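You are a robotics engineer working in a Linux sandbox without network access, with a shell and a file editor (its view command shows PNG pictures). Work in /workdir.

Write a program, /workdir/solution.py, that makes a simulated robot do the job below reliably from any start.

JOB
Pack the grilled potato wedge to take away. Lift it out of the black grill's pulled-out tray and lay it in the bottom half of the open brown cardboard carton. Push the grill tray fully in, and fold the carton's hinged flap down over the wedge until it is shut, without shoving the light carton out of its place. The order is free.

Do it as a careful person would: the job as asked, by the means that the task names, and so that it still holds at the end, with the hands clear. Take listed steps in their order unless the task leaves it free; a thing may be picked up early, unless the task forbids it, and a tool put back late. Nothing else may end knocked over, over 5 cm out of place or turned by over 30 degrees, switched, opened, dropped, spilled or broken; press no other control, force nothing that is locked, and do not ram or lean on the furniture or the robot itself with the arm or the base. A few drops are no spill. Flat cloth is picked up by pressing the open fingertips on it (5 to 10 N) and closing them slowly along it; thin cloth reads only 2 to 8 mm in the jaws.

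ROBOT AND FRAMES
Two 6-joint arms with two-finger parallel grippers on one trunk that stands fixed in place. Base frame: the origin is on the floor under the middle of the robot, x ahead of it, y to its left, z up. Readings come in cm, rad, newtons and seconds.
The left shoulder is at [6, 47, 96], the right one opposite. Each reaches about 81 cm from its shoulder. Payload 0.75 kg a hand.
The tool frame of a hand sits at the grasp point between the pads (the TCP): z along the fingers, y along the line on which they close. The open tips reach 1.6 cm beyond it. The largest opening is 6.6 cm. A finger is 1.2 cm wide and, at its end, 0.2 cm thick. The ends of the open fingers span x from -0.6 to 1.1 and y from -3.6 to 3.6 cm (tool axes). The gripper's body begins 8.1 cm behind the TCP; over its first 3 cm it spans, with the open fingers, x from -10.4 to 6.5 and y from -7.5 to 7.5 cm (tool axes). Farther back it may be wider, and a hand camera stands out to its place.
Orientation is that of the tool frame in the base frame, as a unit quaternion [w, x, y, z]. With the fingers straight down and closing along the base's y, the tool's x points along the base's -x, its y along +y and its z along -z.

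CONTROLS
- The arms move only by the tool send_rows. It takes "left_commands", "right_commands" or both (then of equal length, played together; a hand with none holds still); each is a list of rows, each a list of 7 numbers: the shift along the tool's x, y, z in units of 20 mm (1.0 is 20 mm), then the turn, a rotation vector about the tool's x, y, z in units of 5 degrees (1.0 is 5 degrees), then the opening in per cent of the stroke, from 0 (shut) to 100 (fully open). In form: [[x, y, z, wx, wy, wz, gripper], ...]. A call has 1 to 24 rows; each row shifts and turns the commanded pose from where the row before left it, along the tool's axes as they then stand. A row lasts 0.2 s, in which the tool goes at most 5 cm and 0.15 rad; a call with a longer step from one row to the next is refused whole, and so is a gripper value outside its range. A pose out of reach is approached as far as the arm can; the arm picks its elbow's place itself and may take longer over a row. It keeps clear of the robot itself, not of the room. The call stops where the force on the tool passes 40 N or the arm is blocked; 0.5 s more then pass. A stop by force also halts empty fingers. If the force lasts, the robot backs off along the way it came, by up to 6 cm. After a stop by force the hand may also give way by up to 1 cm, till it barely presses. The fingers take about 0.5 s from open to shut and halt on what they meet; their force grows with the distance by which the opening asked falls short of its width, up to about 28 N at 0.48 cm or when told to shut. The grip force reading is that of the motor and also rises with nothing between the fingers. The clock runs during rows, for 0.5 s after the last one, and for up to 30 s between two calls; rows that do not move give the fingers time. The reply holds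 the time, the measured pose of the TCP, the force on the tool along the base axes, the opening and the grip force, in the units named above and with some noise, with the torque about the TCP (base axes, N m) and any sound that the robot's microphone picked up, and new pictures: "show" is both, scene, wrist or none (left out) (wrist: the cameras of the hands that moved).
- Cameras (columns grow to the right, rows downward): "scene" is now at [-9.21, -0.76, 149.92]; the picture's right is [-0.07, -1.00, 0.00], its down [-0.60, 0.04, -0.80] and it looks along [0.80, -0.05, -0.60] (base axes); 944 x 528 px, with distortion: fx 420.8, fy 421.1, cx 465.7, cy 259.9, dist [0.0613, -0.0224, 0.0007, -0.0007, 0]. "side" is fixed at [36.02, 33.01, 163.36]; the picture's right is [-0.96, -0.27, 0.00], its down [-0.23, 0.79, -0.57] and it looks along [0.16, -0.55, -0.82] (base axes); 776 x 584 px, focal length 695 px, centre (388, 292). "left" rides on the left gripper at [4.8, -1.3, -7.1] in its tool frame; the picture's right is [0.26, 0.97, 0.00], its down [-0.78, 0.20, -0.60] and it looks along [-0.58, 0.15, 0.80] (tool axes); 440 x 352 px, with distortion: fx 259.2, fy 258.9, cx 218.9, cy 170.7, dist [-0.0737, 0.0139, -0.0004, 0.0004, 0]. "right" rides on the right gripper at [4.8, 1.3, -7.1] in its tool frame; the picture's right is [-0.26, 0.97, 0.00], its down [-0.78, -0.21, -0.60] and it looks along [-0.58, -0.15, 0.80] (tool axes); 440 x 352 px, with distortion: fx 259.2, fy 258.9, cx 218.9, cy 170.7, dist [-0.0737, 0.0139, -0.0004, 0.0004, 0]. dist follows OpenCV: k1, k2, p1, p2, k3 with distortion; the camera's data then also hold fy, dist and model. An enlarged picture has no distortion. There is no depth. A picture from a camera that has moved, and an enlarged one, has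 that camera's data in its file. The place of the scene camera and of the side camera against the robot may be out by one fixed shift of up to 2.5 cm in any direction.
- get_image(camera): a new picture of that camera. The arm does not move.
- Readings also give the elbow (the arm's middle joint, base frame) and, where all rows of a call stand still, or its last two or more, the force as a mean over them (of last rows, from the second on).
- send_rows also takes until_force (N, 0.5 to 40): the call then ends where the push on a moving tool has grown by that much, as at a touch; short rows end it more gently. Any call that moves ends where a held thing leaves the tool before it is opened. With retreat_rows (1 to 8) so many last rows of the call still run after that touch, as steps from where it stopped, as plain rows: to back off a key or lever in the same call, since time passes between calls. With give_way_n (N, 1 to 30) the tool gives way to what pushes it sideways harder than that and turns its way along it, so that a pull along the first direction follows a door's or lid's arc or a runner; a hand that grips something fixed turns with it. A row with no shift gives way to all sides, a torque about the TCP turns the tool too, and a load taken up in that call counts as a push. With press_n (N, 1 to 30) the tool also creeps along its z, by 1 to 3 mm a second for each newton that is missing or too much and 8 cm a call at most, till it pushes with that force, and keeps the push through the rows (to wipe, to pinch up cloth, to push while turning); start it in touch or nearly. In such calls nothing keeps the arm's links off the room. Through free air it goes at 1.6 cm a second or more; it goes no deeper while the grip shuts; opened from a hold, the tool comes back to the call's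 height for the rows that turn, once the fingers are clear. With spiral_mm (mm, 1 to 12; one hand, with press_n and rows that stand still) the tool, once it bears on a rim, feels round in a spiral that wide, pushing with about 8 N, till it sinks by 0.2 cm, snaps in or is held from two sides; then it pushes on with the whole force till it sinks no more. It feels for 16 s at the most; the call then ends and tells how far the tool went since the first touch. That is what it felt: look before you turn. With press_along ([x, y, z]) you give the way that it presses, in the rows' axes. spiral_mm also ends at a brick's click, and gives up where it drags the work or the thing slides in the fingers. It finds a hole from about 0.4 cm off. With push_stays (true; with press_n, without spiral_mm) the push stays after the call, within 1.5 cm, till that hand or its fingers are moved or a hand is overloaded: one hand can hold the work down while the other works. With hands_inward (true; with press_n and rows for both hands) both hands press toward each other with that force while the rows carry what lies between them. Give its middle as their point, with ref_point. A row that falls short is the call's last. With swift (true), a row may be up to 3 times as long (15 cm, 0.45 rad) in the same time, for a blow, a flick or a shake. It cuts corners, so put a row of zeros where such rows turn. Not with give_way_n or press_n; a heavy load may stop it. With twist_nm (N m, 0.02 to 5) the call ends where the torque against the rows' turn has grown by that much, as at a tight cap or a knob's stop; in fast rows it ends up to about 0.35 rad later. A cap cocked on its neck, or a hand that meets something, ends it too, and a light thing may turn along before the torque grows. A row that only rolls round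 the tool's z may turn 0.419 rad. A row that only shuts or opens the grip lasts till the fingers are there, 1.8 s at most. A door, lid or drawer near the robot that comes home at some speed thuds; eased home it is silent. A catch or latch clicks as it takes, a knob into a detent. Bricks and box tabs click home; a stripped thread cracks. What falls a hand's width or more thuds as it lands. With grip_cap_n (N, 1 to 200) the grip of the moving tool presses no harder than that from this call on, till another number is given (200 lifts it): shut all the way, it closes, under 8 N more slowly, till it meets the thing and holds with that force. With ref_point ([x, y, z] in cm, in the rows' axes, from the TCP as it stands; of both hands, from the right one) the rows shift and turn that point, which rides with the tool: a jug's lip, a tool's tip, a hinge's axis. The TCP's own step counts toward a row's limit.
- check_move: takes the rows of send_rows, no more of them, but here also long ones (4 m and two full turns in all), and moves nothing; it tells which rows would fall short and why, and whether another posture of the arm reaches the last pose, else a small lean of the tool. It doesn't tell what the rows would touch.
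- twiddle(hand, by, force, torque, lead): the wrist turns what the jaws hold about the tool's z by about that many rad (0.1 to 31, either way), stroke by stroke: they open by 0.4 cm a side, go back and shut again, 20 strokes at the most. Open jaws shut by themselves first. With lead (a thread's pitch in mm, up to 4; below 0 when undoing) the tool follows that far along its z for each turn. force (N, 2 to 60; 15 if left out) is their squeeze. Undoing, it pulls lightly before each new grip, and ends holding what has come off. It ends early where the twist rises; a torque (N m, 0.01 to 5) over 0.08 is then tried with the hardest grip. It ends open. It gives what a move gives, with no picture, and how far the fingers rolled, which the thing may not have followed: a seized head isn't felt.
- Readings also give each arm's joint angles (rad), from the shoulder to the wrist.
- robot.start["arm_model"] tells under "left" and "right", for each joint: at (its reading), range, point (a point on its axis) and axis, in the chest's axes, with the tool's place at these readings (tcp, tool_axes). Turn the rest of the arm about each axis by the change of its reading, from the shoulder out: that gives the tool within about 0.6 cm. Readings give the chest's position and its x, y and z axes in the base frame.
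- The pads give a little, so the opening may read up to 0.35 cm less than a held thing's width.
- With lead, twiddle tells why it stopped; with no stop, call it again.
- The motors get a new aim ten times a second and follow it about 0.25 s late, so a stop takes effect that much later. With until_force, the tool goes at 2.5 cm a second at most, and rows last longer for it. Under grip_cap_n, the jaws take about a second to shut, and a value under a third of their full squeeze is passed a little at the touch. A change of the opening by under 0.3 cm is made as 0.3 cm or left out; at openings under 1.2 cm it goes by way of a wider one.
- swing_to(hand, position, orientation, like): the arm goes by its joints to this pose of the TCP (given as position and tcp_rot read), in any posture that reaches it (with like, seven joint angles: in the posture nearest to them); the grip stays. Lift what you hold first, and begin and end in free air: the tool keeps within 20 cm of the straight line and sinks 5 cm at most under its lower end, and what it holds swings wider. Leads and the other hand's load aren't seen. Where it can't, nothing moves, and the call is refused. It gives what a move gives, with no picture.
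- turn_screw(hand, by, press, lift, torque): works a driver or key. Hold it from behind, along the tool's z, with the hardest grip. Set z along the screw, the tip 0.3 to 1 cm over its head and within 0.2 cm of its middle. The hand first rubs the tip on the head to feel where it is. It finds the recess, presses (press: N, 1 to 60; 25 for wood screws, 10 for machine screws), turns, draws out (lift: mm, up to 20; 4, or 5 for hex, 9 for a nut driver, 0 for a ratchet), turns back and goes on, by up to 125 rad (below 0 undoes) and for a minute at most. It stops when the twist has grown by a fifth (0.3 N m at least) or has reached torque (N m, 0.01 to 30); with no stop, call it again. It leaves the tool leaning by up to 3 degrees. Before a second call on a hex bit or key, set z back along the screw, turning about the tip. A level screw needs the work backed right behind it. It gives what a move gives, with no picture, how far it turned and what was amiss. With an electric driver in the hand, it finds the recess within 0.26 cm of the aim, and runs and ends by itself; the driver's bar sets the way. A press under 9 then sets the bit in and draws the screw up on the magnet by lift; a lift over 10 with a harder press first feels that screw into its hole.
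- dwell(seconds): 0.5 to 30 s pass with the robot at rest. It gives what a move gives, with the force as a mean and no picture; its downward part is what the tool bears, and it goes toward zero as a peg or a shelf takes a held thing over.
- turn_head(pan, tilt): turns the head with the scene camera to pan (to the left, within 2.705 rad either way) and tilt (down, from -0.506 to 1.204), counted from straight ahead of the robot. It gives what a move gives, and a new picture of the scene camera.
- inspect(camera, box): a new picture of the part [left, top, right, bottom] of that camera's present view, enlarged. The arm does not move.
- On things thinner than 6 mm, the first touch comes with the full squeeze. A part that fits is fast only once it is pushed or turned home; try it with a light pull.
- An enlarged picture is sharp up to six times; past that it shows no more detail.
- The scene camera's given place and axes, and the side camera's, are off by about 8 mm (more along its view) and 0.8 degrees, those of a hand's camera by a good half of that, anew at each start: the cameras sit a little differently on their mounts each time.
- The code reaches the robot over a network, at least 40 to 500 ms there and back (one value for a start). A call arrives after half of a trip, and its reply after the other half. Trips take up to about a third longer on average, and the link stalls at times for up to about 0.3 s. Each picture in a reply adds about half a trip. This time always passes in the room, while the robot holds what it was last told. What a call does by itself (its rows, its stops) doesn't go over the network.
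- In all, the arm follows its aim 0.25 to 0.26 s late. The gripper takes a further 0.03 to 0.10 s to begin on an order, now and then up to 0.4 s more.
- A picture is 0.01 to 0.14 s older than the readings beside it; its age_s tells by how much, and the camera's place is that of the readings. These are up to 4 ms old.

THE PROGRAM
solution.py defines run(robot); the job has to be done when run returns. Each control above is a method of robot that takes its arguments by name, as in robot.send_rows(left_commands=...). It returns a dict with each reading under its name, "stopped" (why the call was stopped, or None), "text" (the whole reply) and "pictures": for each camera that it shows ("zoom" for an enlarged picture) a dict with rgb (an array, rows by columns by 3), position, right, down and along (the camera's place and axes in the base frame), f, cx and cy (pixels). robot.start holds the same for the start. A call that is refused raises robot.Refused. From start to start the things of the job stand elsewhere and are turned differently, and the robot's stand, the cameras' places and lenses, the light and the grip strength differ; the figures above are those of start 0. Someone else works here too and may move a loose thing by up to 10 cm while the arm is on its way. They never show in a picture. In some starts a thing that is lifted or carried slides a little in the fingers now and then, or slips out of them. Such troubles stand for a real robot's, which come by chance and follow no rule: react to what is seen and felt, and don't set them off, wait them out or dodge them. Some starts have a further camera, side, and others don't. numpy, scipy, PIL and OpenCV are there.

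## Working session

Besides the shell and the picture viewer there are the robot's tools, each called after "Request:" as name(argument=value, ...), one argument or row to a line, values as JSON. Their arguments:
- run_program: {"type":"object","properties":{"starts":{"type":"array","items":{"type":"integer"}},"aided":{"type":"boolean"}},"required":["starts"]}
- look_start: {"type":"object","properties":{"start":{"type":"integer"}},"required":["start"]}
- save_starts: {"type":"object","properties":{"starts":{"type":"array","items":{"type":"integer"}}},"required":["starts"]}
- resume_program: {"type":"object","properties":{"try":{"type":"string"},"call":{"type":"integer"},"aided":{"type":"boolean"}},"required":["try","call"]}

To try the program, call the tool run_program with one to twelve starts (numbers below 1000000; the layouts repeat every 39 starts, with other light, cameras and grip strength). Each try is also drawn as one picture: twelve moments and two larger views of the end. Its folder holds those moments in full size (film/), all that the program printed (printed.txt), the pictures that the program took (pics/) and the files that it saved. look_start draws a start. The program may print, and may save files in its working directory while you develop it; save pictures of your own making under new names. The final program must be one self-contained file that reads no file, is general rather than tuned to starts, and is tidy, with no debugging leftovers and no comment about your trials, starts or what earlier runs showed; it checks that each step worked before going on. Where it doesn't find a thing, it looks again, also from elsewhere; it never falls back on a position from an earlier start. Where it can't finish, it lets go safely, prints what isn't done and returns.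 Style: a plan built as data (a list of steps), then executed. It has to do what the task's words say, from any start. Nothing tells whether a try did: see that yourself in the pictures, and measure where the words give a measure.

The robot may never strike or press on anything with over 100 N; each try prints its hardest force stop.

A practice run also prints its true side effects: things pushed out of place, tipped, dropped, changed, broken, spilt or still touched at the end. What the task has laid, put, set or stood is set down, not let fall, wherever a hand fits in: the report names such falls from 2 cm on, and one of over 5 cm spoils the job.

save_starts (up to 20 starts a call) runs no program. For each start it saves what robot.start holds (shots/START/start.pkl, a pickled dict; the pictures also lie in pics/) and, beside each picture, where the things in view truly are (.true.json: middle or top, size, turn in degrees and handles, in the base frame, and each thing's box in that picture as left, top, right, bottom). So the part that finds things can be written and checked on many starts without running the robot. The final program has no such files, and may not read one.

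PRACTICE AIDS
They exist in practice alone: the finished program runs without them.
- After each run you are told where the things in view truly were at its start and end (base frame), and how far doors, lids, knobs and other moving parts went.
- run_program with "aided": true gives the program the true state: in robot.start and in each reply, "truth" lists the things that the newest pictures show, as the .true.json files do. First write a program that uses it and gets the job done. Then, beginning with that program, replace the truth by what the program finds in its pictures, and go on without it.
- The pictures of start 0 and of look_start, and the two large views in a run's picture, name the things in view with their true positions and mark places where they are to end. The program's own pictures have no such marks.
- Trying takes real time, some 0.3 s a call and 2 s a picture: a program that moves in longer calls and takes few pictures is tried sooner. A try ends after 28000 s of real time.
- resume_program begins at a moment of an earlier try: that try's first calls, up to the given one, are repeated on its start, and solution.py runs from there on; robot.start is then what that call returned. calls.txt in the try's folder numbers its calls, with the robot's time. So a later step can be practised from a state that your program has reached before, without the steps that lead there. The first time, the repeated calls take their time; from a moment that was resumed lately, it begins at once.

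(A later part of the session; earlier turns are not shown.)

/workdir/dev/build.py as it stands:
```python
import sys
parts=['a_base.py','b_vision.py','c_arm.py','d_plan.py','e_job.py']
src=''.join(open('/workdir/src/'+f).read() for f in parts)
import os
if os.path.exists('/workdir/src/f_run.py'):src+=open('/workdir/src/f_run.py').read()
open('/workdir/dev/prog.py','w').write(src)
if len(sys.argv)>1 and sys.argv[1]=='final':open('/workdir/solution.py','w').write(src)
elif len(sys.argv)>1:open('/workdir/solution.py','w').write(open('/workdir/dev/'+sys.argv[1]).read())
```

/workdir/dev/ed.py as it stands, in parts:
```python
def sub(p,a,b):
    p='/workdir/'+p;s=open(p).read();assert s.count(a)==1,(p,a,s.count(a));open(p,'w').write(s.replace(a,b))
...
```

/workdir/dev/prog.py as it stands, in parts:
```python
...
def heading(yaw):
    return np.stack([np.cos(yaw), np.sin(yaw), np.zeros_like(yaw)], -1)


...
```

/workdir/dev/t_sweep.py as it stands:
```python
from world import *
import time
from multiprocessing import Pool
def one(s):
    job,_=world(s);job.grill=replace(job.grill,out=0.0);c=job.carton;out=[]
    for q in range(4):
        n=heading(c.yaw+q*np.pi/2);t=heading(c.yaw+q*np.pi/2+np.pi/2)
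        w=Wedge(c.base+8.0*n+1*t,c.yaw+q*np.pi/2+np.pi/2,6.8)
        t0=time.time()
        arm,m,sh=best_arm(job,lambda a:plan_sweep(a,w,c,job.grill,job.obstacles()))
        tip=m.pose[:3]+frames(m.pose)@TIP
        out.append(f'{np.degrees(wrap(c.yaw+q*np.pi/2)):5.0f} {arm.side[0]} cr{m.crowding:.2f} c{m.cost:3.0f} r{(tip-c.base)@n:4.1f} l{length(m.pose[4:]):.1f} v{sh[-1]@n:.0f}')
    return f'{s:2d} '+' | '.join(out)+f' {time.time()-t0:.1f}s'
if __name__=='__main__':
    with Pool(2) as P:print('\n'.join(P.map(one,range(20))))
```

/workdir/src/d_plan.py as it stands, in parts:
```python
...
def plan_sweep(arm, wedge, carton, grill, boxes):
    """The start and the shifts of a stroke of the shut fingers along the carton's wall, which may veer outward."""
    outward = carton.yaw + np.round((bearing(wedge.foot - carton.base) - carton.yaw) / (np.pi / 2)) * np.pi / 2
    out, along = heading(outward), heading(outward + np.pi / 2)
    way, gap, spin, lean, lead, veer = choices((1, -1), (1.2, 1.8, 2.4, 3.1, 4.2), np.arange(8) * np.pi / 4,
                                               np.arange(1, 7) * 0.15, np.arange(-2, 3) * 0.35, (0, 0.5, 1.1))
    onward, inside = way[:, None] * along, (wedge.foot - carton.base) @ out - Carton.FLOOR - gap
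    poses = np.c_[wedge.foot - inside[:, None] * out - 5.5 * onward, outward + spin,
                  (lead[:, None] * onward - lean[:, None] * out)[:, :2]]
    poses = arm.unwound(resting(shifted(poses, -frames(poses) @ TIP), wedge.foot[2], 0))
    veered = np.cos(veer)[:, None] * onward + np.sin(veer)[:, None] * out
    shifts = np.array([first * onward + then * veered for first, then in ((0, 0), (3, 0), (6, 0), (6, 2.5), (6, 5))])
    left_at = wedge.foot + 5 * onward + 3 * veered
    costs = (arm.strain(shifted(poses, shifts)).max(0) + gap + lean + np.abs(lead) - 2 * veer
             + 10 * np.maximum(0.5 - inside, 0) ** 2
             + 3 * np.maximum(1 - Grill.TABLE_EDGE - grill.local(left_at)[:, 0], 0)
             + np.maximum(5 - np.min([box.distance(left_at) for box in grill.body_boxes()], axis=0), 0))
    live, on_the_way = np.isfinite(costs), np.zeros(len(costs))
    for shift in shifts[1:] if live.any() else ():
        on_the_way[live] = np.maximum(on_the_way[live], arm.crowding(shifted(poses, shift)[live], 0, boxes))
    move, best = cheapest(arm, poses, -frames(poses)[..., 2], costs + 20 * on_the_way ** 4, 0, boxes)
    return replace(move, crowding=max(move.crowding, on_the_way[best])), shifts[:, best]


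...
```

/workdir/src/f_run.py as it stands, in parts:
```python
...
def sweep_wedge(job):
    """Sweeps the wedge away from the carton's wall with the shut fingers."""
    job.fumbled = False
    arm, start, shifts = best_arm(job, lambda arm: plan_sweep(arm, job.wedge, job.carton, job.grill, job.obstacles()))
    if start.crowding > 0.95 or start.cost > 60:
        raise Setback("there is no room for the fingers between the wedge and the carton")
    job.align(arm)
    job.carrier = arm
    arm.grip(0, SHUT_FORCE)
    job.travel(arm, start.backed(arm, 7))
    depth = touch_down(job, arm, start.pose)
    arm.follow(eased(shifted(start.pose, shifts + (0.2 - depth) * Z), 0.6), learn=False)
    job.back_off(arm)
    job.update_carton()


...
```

```bash
cd /workdir && grep -E '#(9[2-6]|15[3-7]|19[4-8]) |calibrate' runs/044_start5/log.txt | cut -c1-150; grep -A5 plan_sweep runs/044_start5/log.txt | grep -v '#' | cut -c1-150 | head -14; grep -E 'plan_catch|plan_sweep|plan_slide|PRINT|wedge.centre|floor.top|> feel|seen_again' runs/045_start2/log.txt | sed -E 's/F \[[^]]*\]//' | cut -c1-150 | head -60
```

```text
> calibrate right [-0.   -0.53  0.48 -0.53 -1.47  1.91] [-0.14  0.23  0.22]
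  #92 195.4 r n1 [ 30.89 -18.25  81.86] F [-4. -4. 11.] w 0.0 0.0  
  #93 196.2 r n1 [ 30.92 -18.25  81.87] F [-3. -6. 14.] w 0.0 0.1  
  #94 196.9 r n1 [ 30.96 -18.2   81.88] F [ 2. -0. -1.] w 0.0 0.1  
  #95 201.7 r n21 [ 40.23 -19.    81.85] F [-13.  -4.   4.] w 0.0 0.1   wedge.centre=[35.8, -14.0, 80.7] floor.top=[33.9, -6.3, 80.2]
  #96 203.5 r n6 [ 39.94 -19.21  89.29] F [-3.  0. -9.] w 0.0 0.0  
  #153 276.8 r n1 [ 29.11 -19.11  81.8 ] F [ 1. -2.  9.] w 0.0 0.1  
  #154 277.6 r n1 [ 29.13 -19.12  81.79] F [-2. -6. 16.] w 0.0 0.0  
  #155 278.4 r n1 [ 29.12 -19.11  81.79] F [2. 1. 0.] w 0.0 0.0  
  #156 283.1 r n21 [ 38.52 -19.93  82.21] F [-13.  -5.   2.] w 0.0 0.1   wedge.centre=[34.7, -15.2, 80.7]
  #157 284.9 r n6 [ 34.93 -20.24  89.53] F [13.  6. -5.] w 0.0 0.0  
  #194 335.8 r n1 [ 29.09 -19.11  81.77] F [ 1. -3. 12.] w 0.0 0.1  
  #195 336.5 r n1 [ 29.1  -19.11  81.76] F [ 0. -4. 15.] w 0.0 0.1  
  #196 337.3 r n1 [ 29.09 -19.1   81.76] F [6. 1. 0.] w 0.0 0.0  
  #197 342.1 r n21 [ 38.44 -19.92  82.19] F [-13.  -4.   4.] w 0.0 0.0   wedge.centre=[34.8, -15.1, 80.7]
  #198 343.9 r n6 [ 34.7  -20.4   89.59] F [10.  4. -6.] w 0.0 0.0  
> plan_sweep (Move([ 31.08 -18.41  81.55  -2.73   0.08   0.69], [-0.07 -0.64  0.77], 0.23, 2.27), [[ 0.    0.    0.  ]
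 [ 2.75  1.2   0.  ]
 [ 5.5   2.41  0.  ]
 [ 7.43  0.82  0.  ]
 [ 9.36 -0.76  0.  ]]) [2.0s]
--
> plan_sweep (Move([ 29.33 -19.2   81.54  -2.73  -0.24   0.55], [ 0.23 -0.52  0.83], 0.33, 1.07), [[ 0.    0.    0.  ]
 [ 2.75  1.21  0.  ]
 [ 5.49  2.41  0.  ]
 [ 7.43  0.83  0.  ]
 [ 9.36 -0.76  0.  ]]) [2.7s]
--
> plan_sweep (Move([ 29.3  -19.2   81.54  -2.73  -0.24   0.55], [ 0.23 -0.52  0.83], 0.31, 1.03), [[ 0.    0.    0.  ]
 [ 2.75  1.21  0.  ]
  #0 start wedge.centre=[41.9, -4.6, 80.6] floor.top=[41.5, 3.3, 80.2] floor.yaw=89.0 x lid.now=110.3  tray.now=16.81
> feel 3.11 [0.1s]
> plan_catch (Move([41.02 -4.12 82.13  2.41 -0.09  0.55], [ 0.09 -0.53  0.85], 0.88, 15.27), Hold(0.44, -0.35, 2.25)) [0.9s]
> plan_catch (Move([45.74 -2.45 82.07  0.07  0.24 -0.33], [-0.24  0.32  0.92], 1.17, 19.34), Hold(0.22, -0.35, 1.50)) [0.6s]
> seen_again Wedge([43.64 -3.55 79.89], -3.12, 7.15) [0.0s]
! seen_again Setback('the wedge is no longer where it was seen')
PRINT find the wedge and make room round it: the wedge is no longer where it was seen
> plan_sweep (Move([47.95 -4.32 81.21  4.69  0.71  0.44], [-0.63 -0.39  0.67], 1.10, 25.28), [[-0.    0.    0.  ]
> plan_sweep (Move([48.06 -2.23 81.66  0.77  0.7   0.14], [-0.64 -0.13  0.75], 1.85, 255.35), [[ -0.     0.     0.  ]
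PRINT find the wedge and make room round it: there is no room for the fingers between the wedge and the carton
> plan_catch (Move([40.74 -4.29 82.13  2.46 -0.12  0.55], [ 0.12 -0.52  0.85], 0.83, 14.26), Hold(0.44, -0.35, 2.25)) [0.9s]
> plan_catch (Move([45.36 -2.38 82.07  0.12  0.26 -0.32], [-0.25  0.31  0.92], 1.16, 19.51), Hold(0.22, -0.35, 1.50)) [0.6s]
> seen_again Wedge([43.64 -3.5  79.89], -3.13, 7.20) [0.0s]
> seen_again Wedge([43.52 -3.73 79.89], -3.12, 7.14) [0.0s]
! seen_again Setback('the wedge is no longer where it was seen')
PRINT find the wedge and make room round it: the wedge is no longer where it was seen
> plan_sweep (Move([47.97 -4.33 81.21  4.69  0.71  0.44], [-0.63 -0.39  0.67], 1.11, 26.04), [[-0.    0.    0.  ]
> plan_sweep (Move([47.7  -2.41 81.32 -3.16  0.7   0.14], [-0.64 -0.13  0.75], 1.87, 255.45), [[ -0.     0.     0.  ]
PRINT find the wedge and make room round it: there is no room for the fingers between the wedge and the carton
> plan_catch (Move([40.74 -4.3  82.13  2.47 -0.12  0.55], [ 0.12 -0.52  0.85], 0.83, 14.25), Hold(0.44, -0.35, 2.25)) [0.7s]
> plan_catch (Move([45.35 -2.37 82.07  0.13  0.26 -0.32], [-0.25  0.31  0.92], 1.16, 19.48), Hold(0.22, -0.35, 1.50)) [0.5s]
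> seen_again Wedge([43.62 -3.49 79.89], -3.12, 7.17) [0.0s]
> seen_again Wedge([43.52 -3.71 79.89], -3.12, 7.20) [0.0s]
! seen_again Setback('the wedge is no longer where it was seen')
PRINT find the wedge and make room round it: the wedge is no longer where it was seen
> plan_sweep (Move([47.96 -4.33 81.21  4.69  0.71  0.44], [-0.63 -0.39  0.67], 1.10, 25.62), [[-0.    0.    0.  ]
> plan_sweep (Move([47.69 -2.41 81.32 -3.16  0.7   0.14], [-0.64 -0.13  0.75], 1.88, 256.77), [[ -0.     0.     0.  ]
PRINT find the wedge and make room round it: there is no room for the fingers between the wedge and the carton
> plan_catch (Move([40.68 -4.31 82.13  2.47 -0.12  0.55], [ 0.12 -0.52  0.85], 0.82, 14.10), Hold(0.44, -0.35, 2.25)) [0.8s]
> plan_catch (Move([45.29 -2.38 82.07  0.12  0.26 -0.32], [-0.25  0.31  0.92], 1.16, 19.67), Hold(0.22, -0.35, 1.50)) [0.5s]
> seen_again Wedge([43.65 -3.5  79.89], -3.12, 7.19) [0.0s]
> seen_again Wedge([43.55 -3.71 79.89], -3.11, 7.17) [0.0s]
! seen_again Setback('the wedge is no longer where it was seen')
PRINT find the wedge and make room round it: the wedge is no longer where it was seen
> plan_sweep (Move([47.96 -4.33 81.21  4.69  0.71  0.44], [-0.63 -0.39  0.67], 1.10, 25.81), [[-0.    0.    0.  ]
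> plan_sweep (Move([47.69 -2.41 81.32 -3.16  0.7   0.14], [-0.64 -0.13  0.75], 1.88, 256.71), [[ -0.     0.     0.  ]
PRINT find the wedge and make room round it: there is no room for the fingers between the wedge and the carton
> plan_catch (Move([40.75 -4.34 82.13  2.47 -0.13  0.55], [ 0.12 -0.52  0.85], 0.81, 13.89), Hold(0.44, -0.35, 2.25)) [0.9s]
> plan_catch (Move([45.35 -2.38 82.07  0.13  0.26 -0.32], [-0.26  0.31  0.92], 1.16, 19.72), Hold(0.22, -0.35, 1.50)) [0.6s]
> seen_again Wedge([43.67 -3.49 79.89], -3.13, 7.20) [0.0s]
> seen_again Wedge([43.55 -3.74 79.89], -3.12, 7.26) [0.0s]
> seen_again Wedge([43.61 -3.96 79.89], 3.12, 7.32) [0.0s]
  #189 359.5 r n1 [39.19 -5.38 82.84]  w 2.67 0.5   wedge.centre=[41.9, -4.6, 80.7]
> feel -0.46 [0.0s]
  #190 362.7 r n6 [39.25 -5.25 82.86]  w 0.0 3.8   wedge.centre=[41.9, -4.6, 80.6]
PRINT find the wedge and make room round it: the fingers closed without the wedge
> plan_sweep (Move([47.91 -4.32 81.21  4.69  0.71  0.44], [-0.63 -0.39  0.67], 1.07, 24.92), [[-0.    0.    0.  ]
> plan_sweep (Move([48.1  -2.45 81.7  -0.02  0.7   0.14], [-0.64 -0.13  0.75], 1.76, 233.85), [[ -0.     0.     0.  ]
PRINT find the wedge and make room round it: there is no room for the fingers between the wedge and the carton
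> plan_catch (Move([40.65 -4.29 82.13  2.46 -0.12  0.55], [ 0.11 -0.52  0.85], 0.83, 14.27), Hold(0.44, -0.35, 2.25)) [0.8s]
> plan_catch (Move([45.27 -2.39 82.07  0.12  0.26 -0.32], [-0.25  0.31  0.92], 1.17, 19.64), Hold(0.22, -0.35, 1.50)) [0.5s]
> seen_again Wedge([43.59 -3.54 79.89], -3.10, 7.04) [0.0s]
> seen_again Wedge([43.46 -3.73 79.89], -3.10, 6.98) [0.0s]
> seen_again Wedge([43.41 -3.92 79.89], -3.11, 6.98) [0.0s]
  #223 404.1 r n1 [38.84 -5.41 82.64]  w 2.65 0.1   wedge.centre=[41.9, -4.7, 80.6]
  #224 404.9 r n1 [38.9  -5.34 82.53]  w 2.65 0.1   wedge.centre=[41.9, -4.6, 80.6]
  #225 405.8 r n1 [38.85 -5.35 82.24]  w 2.65 0.0   wedge.centre=[42.0, -4.7, 80.6]
> feel 0.139 [0.0s]
  #230 412.1 r n6 [38.84 -5.   82.27]  w 0.62 13.4   wedge.centre=[42.2, -6.5, 80.6]
> plan_slide [-6.36 -6.36  0.  ] [0.1s]
```

```bash
cd /workdir && python3 - <<'E'
import sys;sys.path.insert(0,'dev')
from ed import sub,part
sub('src/d_plan.py','''    left_at = wedge.foot + 5 * onward + 3 * veered
''','''    left_at, half = wedge.foot + 5 * onward + 3 * veered, wedge.seen / 2 * heading(wedge.yaw)
    inside_near_end = inside - np.sign(onward @ half) * (half @ out)
''')
sub('src/d_plan.py','''             + 10 * np.maximum(0.5 - inside, 0) ** 2
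''','''             + 6 * np.maximum(1.2 - inside_near_end, 0) ** 2
''')
sub('src/f_run.py','(0.2 - depth) * Z','(0.1 - depth) * Z')
E
python3 dev/build.py x1.py; cd dev; python3 t_sweep.py | cut -c1-150 | head -12
```

```text
 0  -162 r cr0.40 c  4 r 7.3 l0.7 v4 |   -72 r cr1.40 c 30 r 7.3 l0.9 v4 |    18 l cr2.24 c219 r 6.7 l0.7 v4 |   108 l cr0.40 c  4 r 7.3 l0.8 v4 3.4s
 1    -3 r crinf cinf r 6.7 l0.7 v0 |    87 l cr0.37 c  4 r 7.3 l0.9 v4 |   177 r cr1.36 c113 r 8.6 l0.8 v0 |   -93 r cr0.63 c 18 r 7.9 l0.7 v4 2.4s
 2    -1 l cr4.26 c2099 r 6.7 l0.7 v4 |    89 l cr0.37 c  4 r 7.3 l0.9 v4 |   179 l cr1.59 c134 r 7.9 l1.0 v0 |   -91 r cr1.11 c 27 r 7.3 l0.8 v4 2.1s
 3   -76 r cr0.79 c 14 r 7.3 l0.7 v4 |    14 l cr1.76 c 98 r 6.7 l0.8 v4 |   104 l cr1.73 c129 r 8.6 l0.8 v4 |  -166 r cr0.62 c 10 r 7.3 l0.4 v2 4.5s
 4    32 l cr1.40 c 92 r 6.7 l0.7 v4 |   122 l cr0.47 c  6 r 7.3 l0.7 v4 |  -148 r cr1.71 c182 r 7.3 l0.8 v4 |   -58 r cr3.71 c552 r 6.7 l0.4 v4 2.4s
 5   -66 r cr0.49 c 15 r 7.9 l0.6 v4 |    24 r cr1.94 c118 r 6.7 l0.4 v0 |   114 l cr1.73 c130 r 8.6 l0.8 v4 |  -156 r cr0.62 c 11 r 7.3 l0.5 v2 3.5s
 6    91 l cr0.46 c  6 r 7.3 l0.8 v4 |  -179 r cr0.64 c 17 r 7.3 l0.6 v-0 |   -89 r cr1.14 c104 r 9.7 l0.9 v4 |     1 r cr1.78 c156 r 6.7 l0.4 v0 0.8s
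 7   -71 r cr0.83 c 19 r 7.9 l0.6 v4 |    19 l cr1.97 c199 r 6.7 l0.4 v2 |   109 l cr2.04 c144 r 8.6 l0.8 v4 |  -161 r cr0.76 c 16 r 7.3 l0.4 v2 3.9s
 8   -96 r cr0.39 c  5 r 7.3 l0.7 v4 |    -6 r cr1.87 c215 r 6.7 l0.4 v-0 |    84 l cr1.14 c102 r 9.7 l0.9 v4 |   174 r cr0.53 c  9 r 7.3 l0.6 v0 4.5s
 9    55 l cr0.55 c  6 r 7.3 l0.7 v4 |   145 l cr0.62 c 10 r 7.3 l0.5 v4 |  -125 r cr1.59 c162 r 7.9 l0.8 v0 |   -35 r cr3.69 c934 r 6.7 l0.7 v2 1.2s
10   -74 r cr0.63 c 10 r 7.3 l0.7 v4 |    16 r cr1.38 c 95 r 6.7 l0.4 v2 |   106 l cr1.43 c168 r 9.7 l0.8 v4 |  -164 r cr1.19 c 48 r 7.3 l0.3 v-0 3.3s
11    71 l cr0.38 c  5 r 7.3 l1.0 v4 |   161 r cr0.47 c  9 r 7.3 l0.8 v0 |  -109 r cr1.43 c115 r 8.6 l0.8 v4 |   -19 r cr3.55 c1465 r 6.7 l0.7 v-0 0.2
```

Request:
resume_program(
  try="043_start5",
  call=51,
  aided=true,
)

```text
start 5: the program ran to its end; ended at 363 s after 211 calls; force stops 0; side effects: none; picture: runs/046_start5/film.png
truly, at the start (base frame, cm): potato wedge middle [43.3, -39.1, 82.7], turned 0.0 degrees; burger box top [33.9, -6.5, 80.2], turned 24.0 degrees; grill tray middle [40.2, -35.2, 82.2], slid to 17.0 (shut 0.0, open 19.0); burger box lid middle [29.3, 3.8, 89.0], turned to 110.2 degrees (shut 0.0, open 165.0); mince toast middle [43.0, 77.0, 97.8], turned -20.0 degrees; glass plate middle [43.0, 77.0, 96.7], turned -90.0 degrees; baking tray middle [53.5, 77.5, 96.2], turned 0.0 degrees; party grill middle [61.5, -34.0, 84.6], turned -86.0 degrees; tongs middle [62.1, 77.9, 97.5], turned -20.0 degrees; white cheese piece middle [38.0, 20.0, 81.5], turned -90.0 degrees; food box middle [62.8, 78.5, 98.9], turned 0.0 degrees; burger box middle [33.9, -6.5, 81.8], turned 24.0 degrees; olive tongs middle [66.6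, 20.4, 90.7], turned -85.0 degrees; tongs arm middle [64.1, 79.6, 97.4], turned to -0.0 degrees (shut 0.0, open 15.0)
truly, at the end (base frame, cm): potato wedge middle [33.7, -7.4, 80.8], turned -29.0 degrees; burger box top [33.5, -6.7, 80.2], turned 21.0 degrees; grill tray middle [57.2, -34.0, 82.2], slid to 0.0 (shut 0.0, open 19.0); burger box lid middle [33.5, -6.7, 86.2], turned to -0.0 degrees (shut 0.0, open 165.0); white cheese piece middle [38.0, 20.0, 81.5], turned -90.0 degrees; baking tray middle [53.5, 77.5, 96.2], turned 0.0 degrees
truly, parts that move: grill tray slides from 0 (shut) to 190 (open) mm: 170 at the start, -0 to 170 on the way, 0 at the end; burger box lid turns from 0 (shut) to 165 (open) degrees: 110.2 at the start, -0 to 119.1 on the way, -0 at the end; tongs arm turns from 0 (shut) to 15 (open) degrees: -0 at the start, -0 to -0 on the way, -0 at the end; waffle iron lid turns from 0 (shut) to 84 (open) degrees: -0 at the start, -0 to -0 on the way, -0 at the end; olive tongs arm turns from 0 (shut) to 7 (open) degrees: -0 at the start, -0 to -0 on the way, -0 at the end
find wedge and make room round it: wedge lies otherwise than it first seemed
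Done: wedge is in carton, tray is in and flap is shut.
```

```bash
cd /workdir && grep -E 'lid.now|floor.top|floor.yaw|^== ' runs/046_start5/log.txt | sed -E 's/F \[[^]]*\]//' | cut -c1-170 | head -40; echo '{"0":["rim1.5"],"7":["rim1.0"],"9":["rim2"],"10":["rim0.8"],"12":["rim1.2"],"13":["rim2.5"],"14":["rim0.6"],"15":["rim1.5"],"16":["rim1.0"],"19":["rim1.8"]}' > dev/cfg.json; python3 dev/build.py x2.py
```

```text
  #0 start wedge.centre=[36.0, -14.4, 84.2] floor.top=[33.9, -6.4, 80.2] floor.yaw=24.0 x lid.now=114.5  tray.now=16.91
== clear_view
  #1 77.4 r n2 [ 36.53 -14.89  86.75]  w 6.6 0.1   wedge.centre=[36.0, -14.5, 84.2] x lid.now=114.8
== hands_clear
== survey
== surveyed
== make_room
  #28 120.2 r n22 [ 43.23 -37.04  82.33]  w 0.0 0.0   wedge.centre=[36.2, -14.7, 82.8] x lid.now=114.9  tray.now=2.65
== make_room
  #95 204.7 r n21 [ 36.05 -21.27  81.89]  w 0.0 0.0   wedge.centre=[32.5, -21.2, 80.4] floor.top=[33.4, -6.3, 80.2] floor.yaw=21.0 x lid.now=118.3
== has_room
== pick_up_wedge
== wedge_held
== lay_wedge
  #134 257.9 r n1 [33.8  -8.06 82.2 ]  w 1.32 3.8   wedge.centre=[33.6, -7.1, 80.8] x lid.now=118.4
  #137 261.5 r n2 [33.84 -7.98 82.22]  w 3.23 0.0   wedge.centre=[33.6, -7.1, 80.8] floor.top=[33.4, -6.4, 80.2] x lid.now=118.9
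  #138 262.6 r n3 [33.92 -8.04 83.89]  w 3.23 0.1   x lid.now=119.1
== wedge_in_carton
== push_tray
== tray_in
== fold_flap
  #190 336.1 l n10 [28.52  5.35 93.69]  w 0.0 0.0   wedge.centre=[33.6, -7.2, 80.8] floor.top=[33.4, -6.5, 80.2] x lid.now=99.6
  #191 338.4 l n9 [30.64 -0.59 95.28]  w 0.0 0.0   x lid.now=66.3
  #192 340.8 l n9 [32.64 -5.91 93.4 ]  w 0.0 0.0   x lid.now=35.5
  #193 343.2 l n9 [34.01 -9.78 89.23]  w 0.0 0.1   x lid.now=6.1
  #194 343.9 l n1 [ 34.09 -10.12  89.03]  w 0.0 0.1   x lid.now=4.7
  #195 344.7 l n1 [ 34.11 -10.15  88.71]  w 0.0 0.1   x lid.now=3.0
  #196 345.5 l n1 [ 34.09 -10.11  88.5 ]  w 0.0 0.0   x lid.now=1.8
  #197 346.2 l n1 [ 34.08 -10.12  88.32]  w 0.0 0.1   x lid.now=0.7
  #198 347.0 l n1 [ 34.09 -10.13  88.15]  w 0.0 0.0   x lid.now=-0.0
  #200 348.6 l n1 [ 34.11 -10.24  88.18]  w 0.0 0.0   wedge.centre=[33.7, -7.3, 80.8] floor.top=[33.4, -6.5, 80.3]
  #201 349.3 l n1 [ 34.14 -10.32  88.17]  w 0.0 0.1   wedge.centre=[33.7, -7.3, 80.9] floor.top=[33.4, -6.6, 80.4]
  #202 350.1 l n1 [ 34.15 -10.29  88.18]  w 0.0 0.1   floor.top=[33.4, -6.6, 80.3]
  #203 351.1 l n2 [ 34.26 -10.28  88.99]  w 0.0 0.1   wedge.centre=[33.7, -7.4, 80.8] floor.top=[33.5, -6.7, 80.2]
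== flap_shut
```

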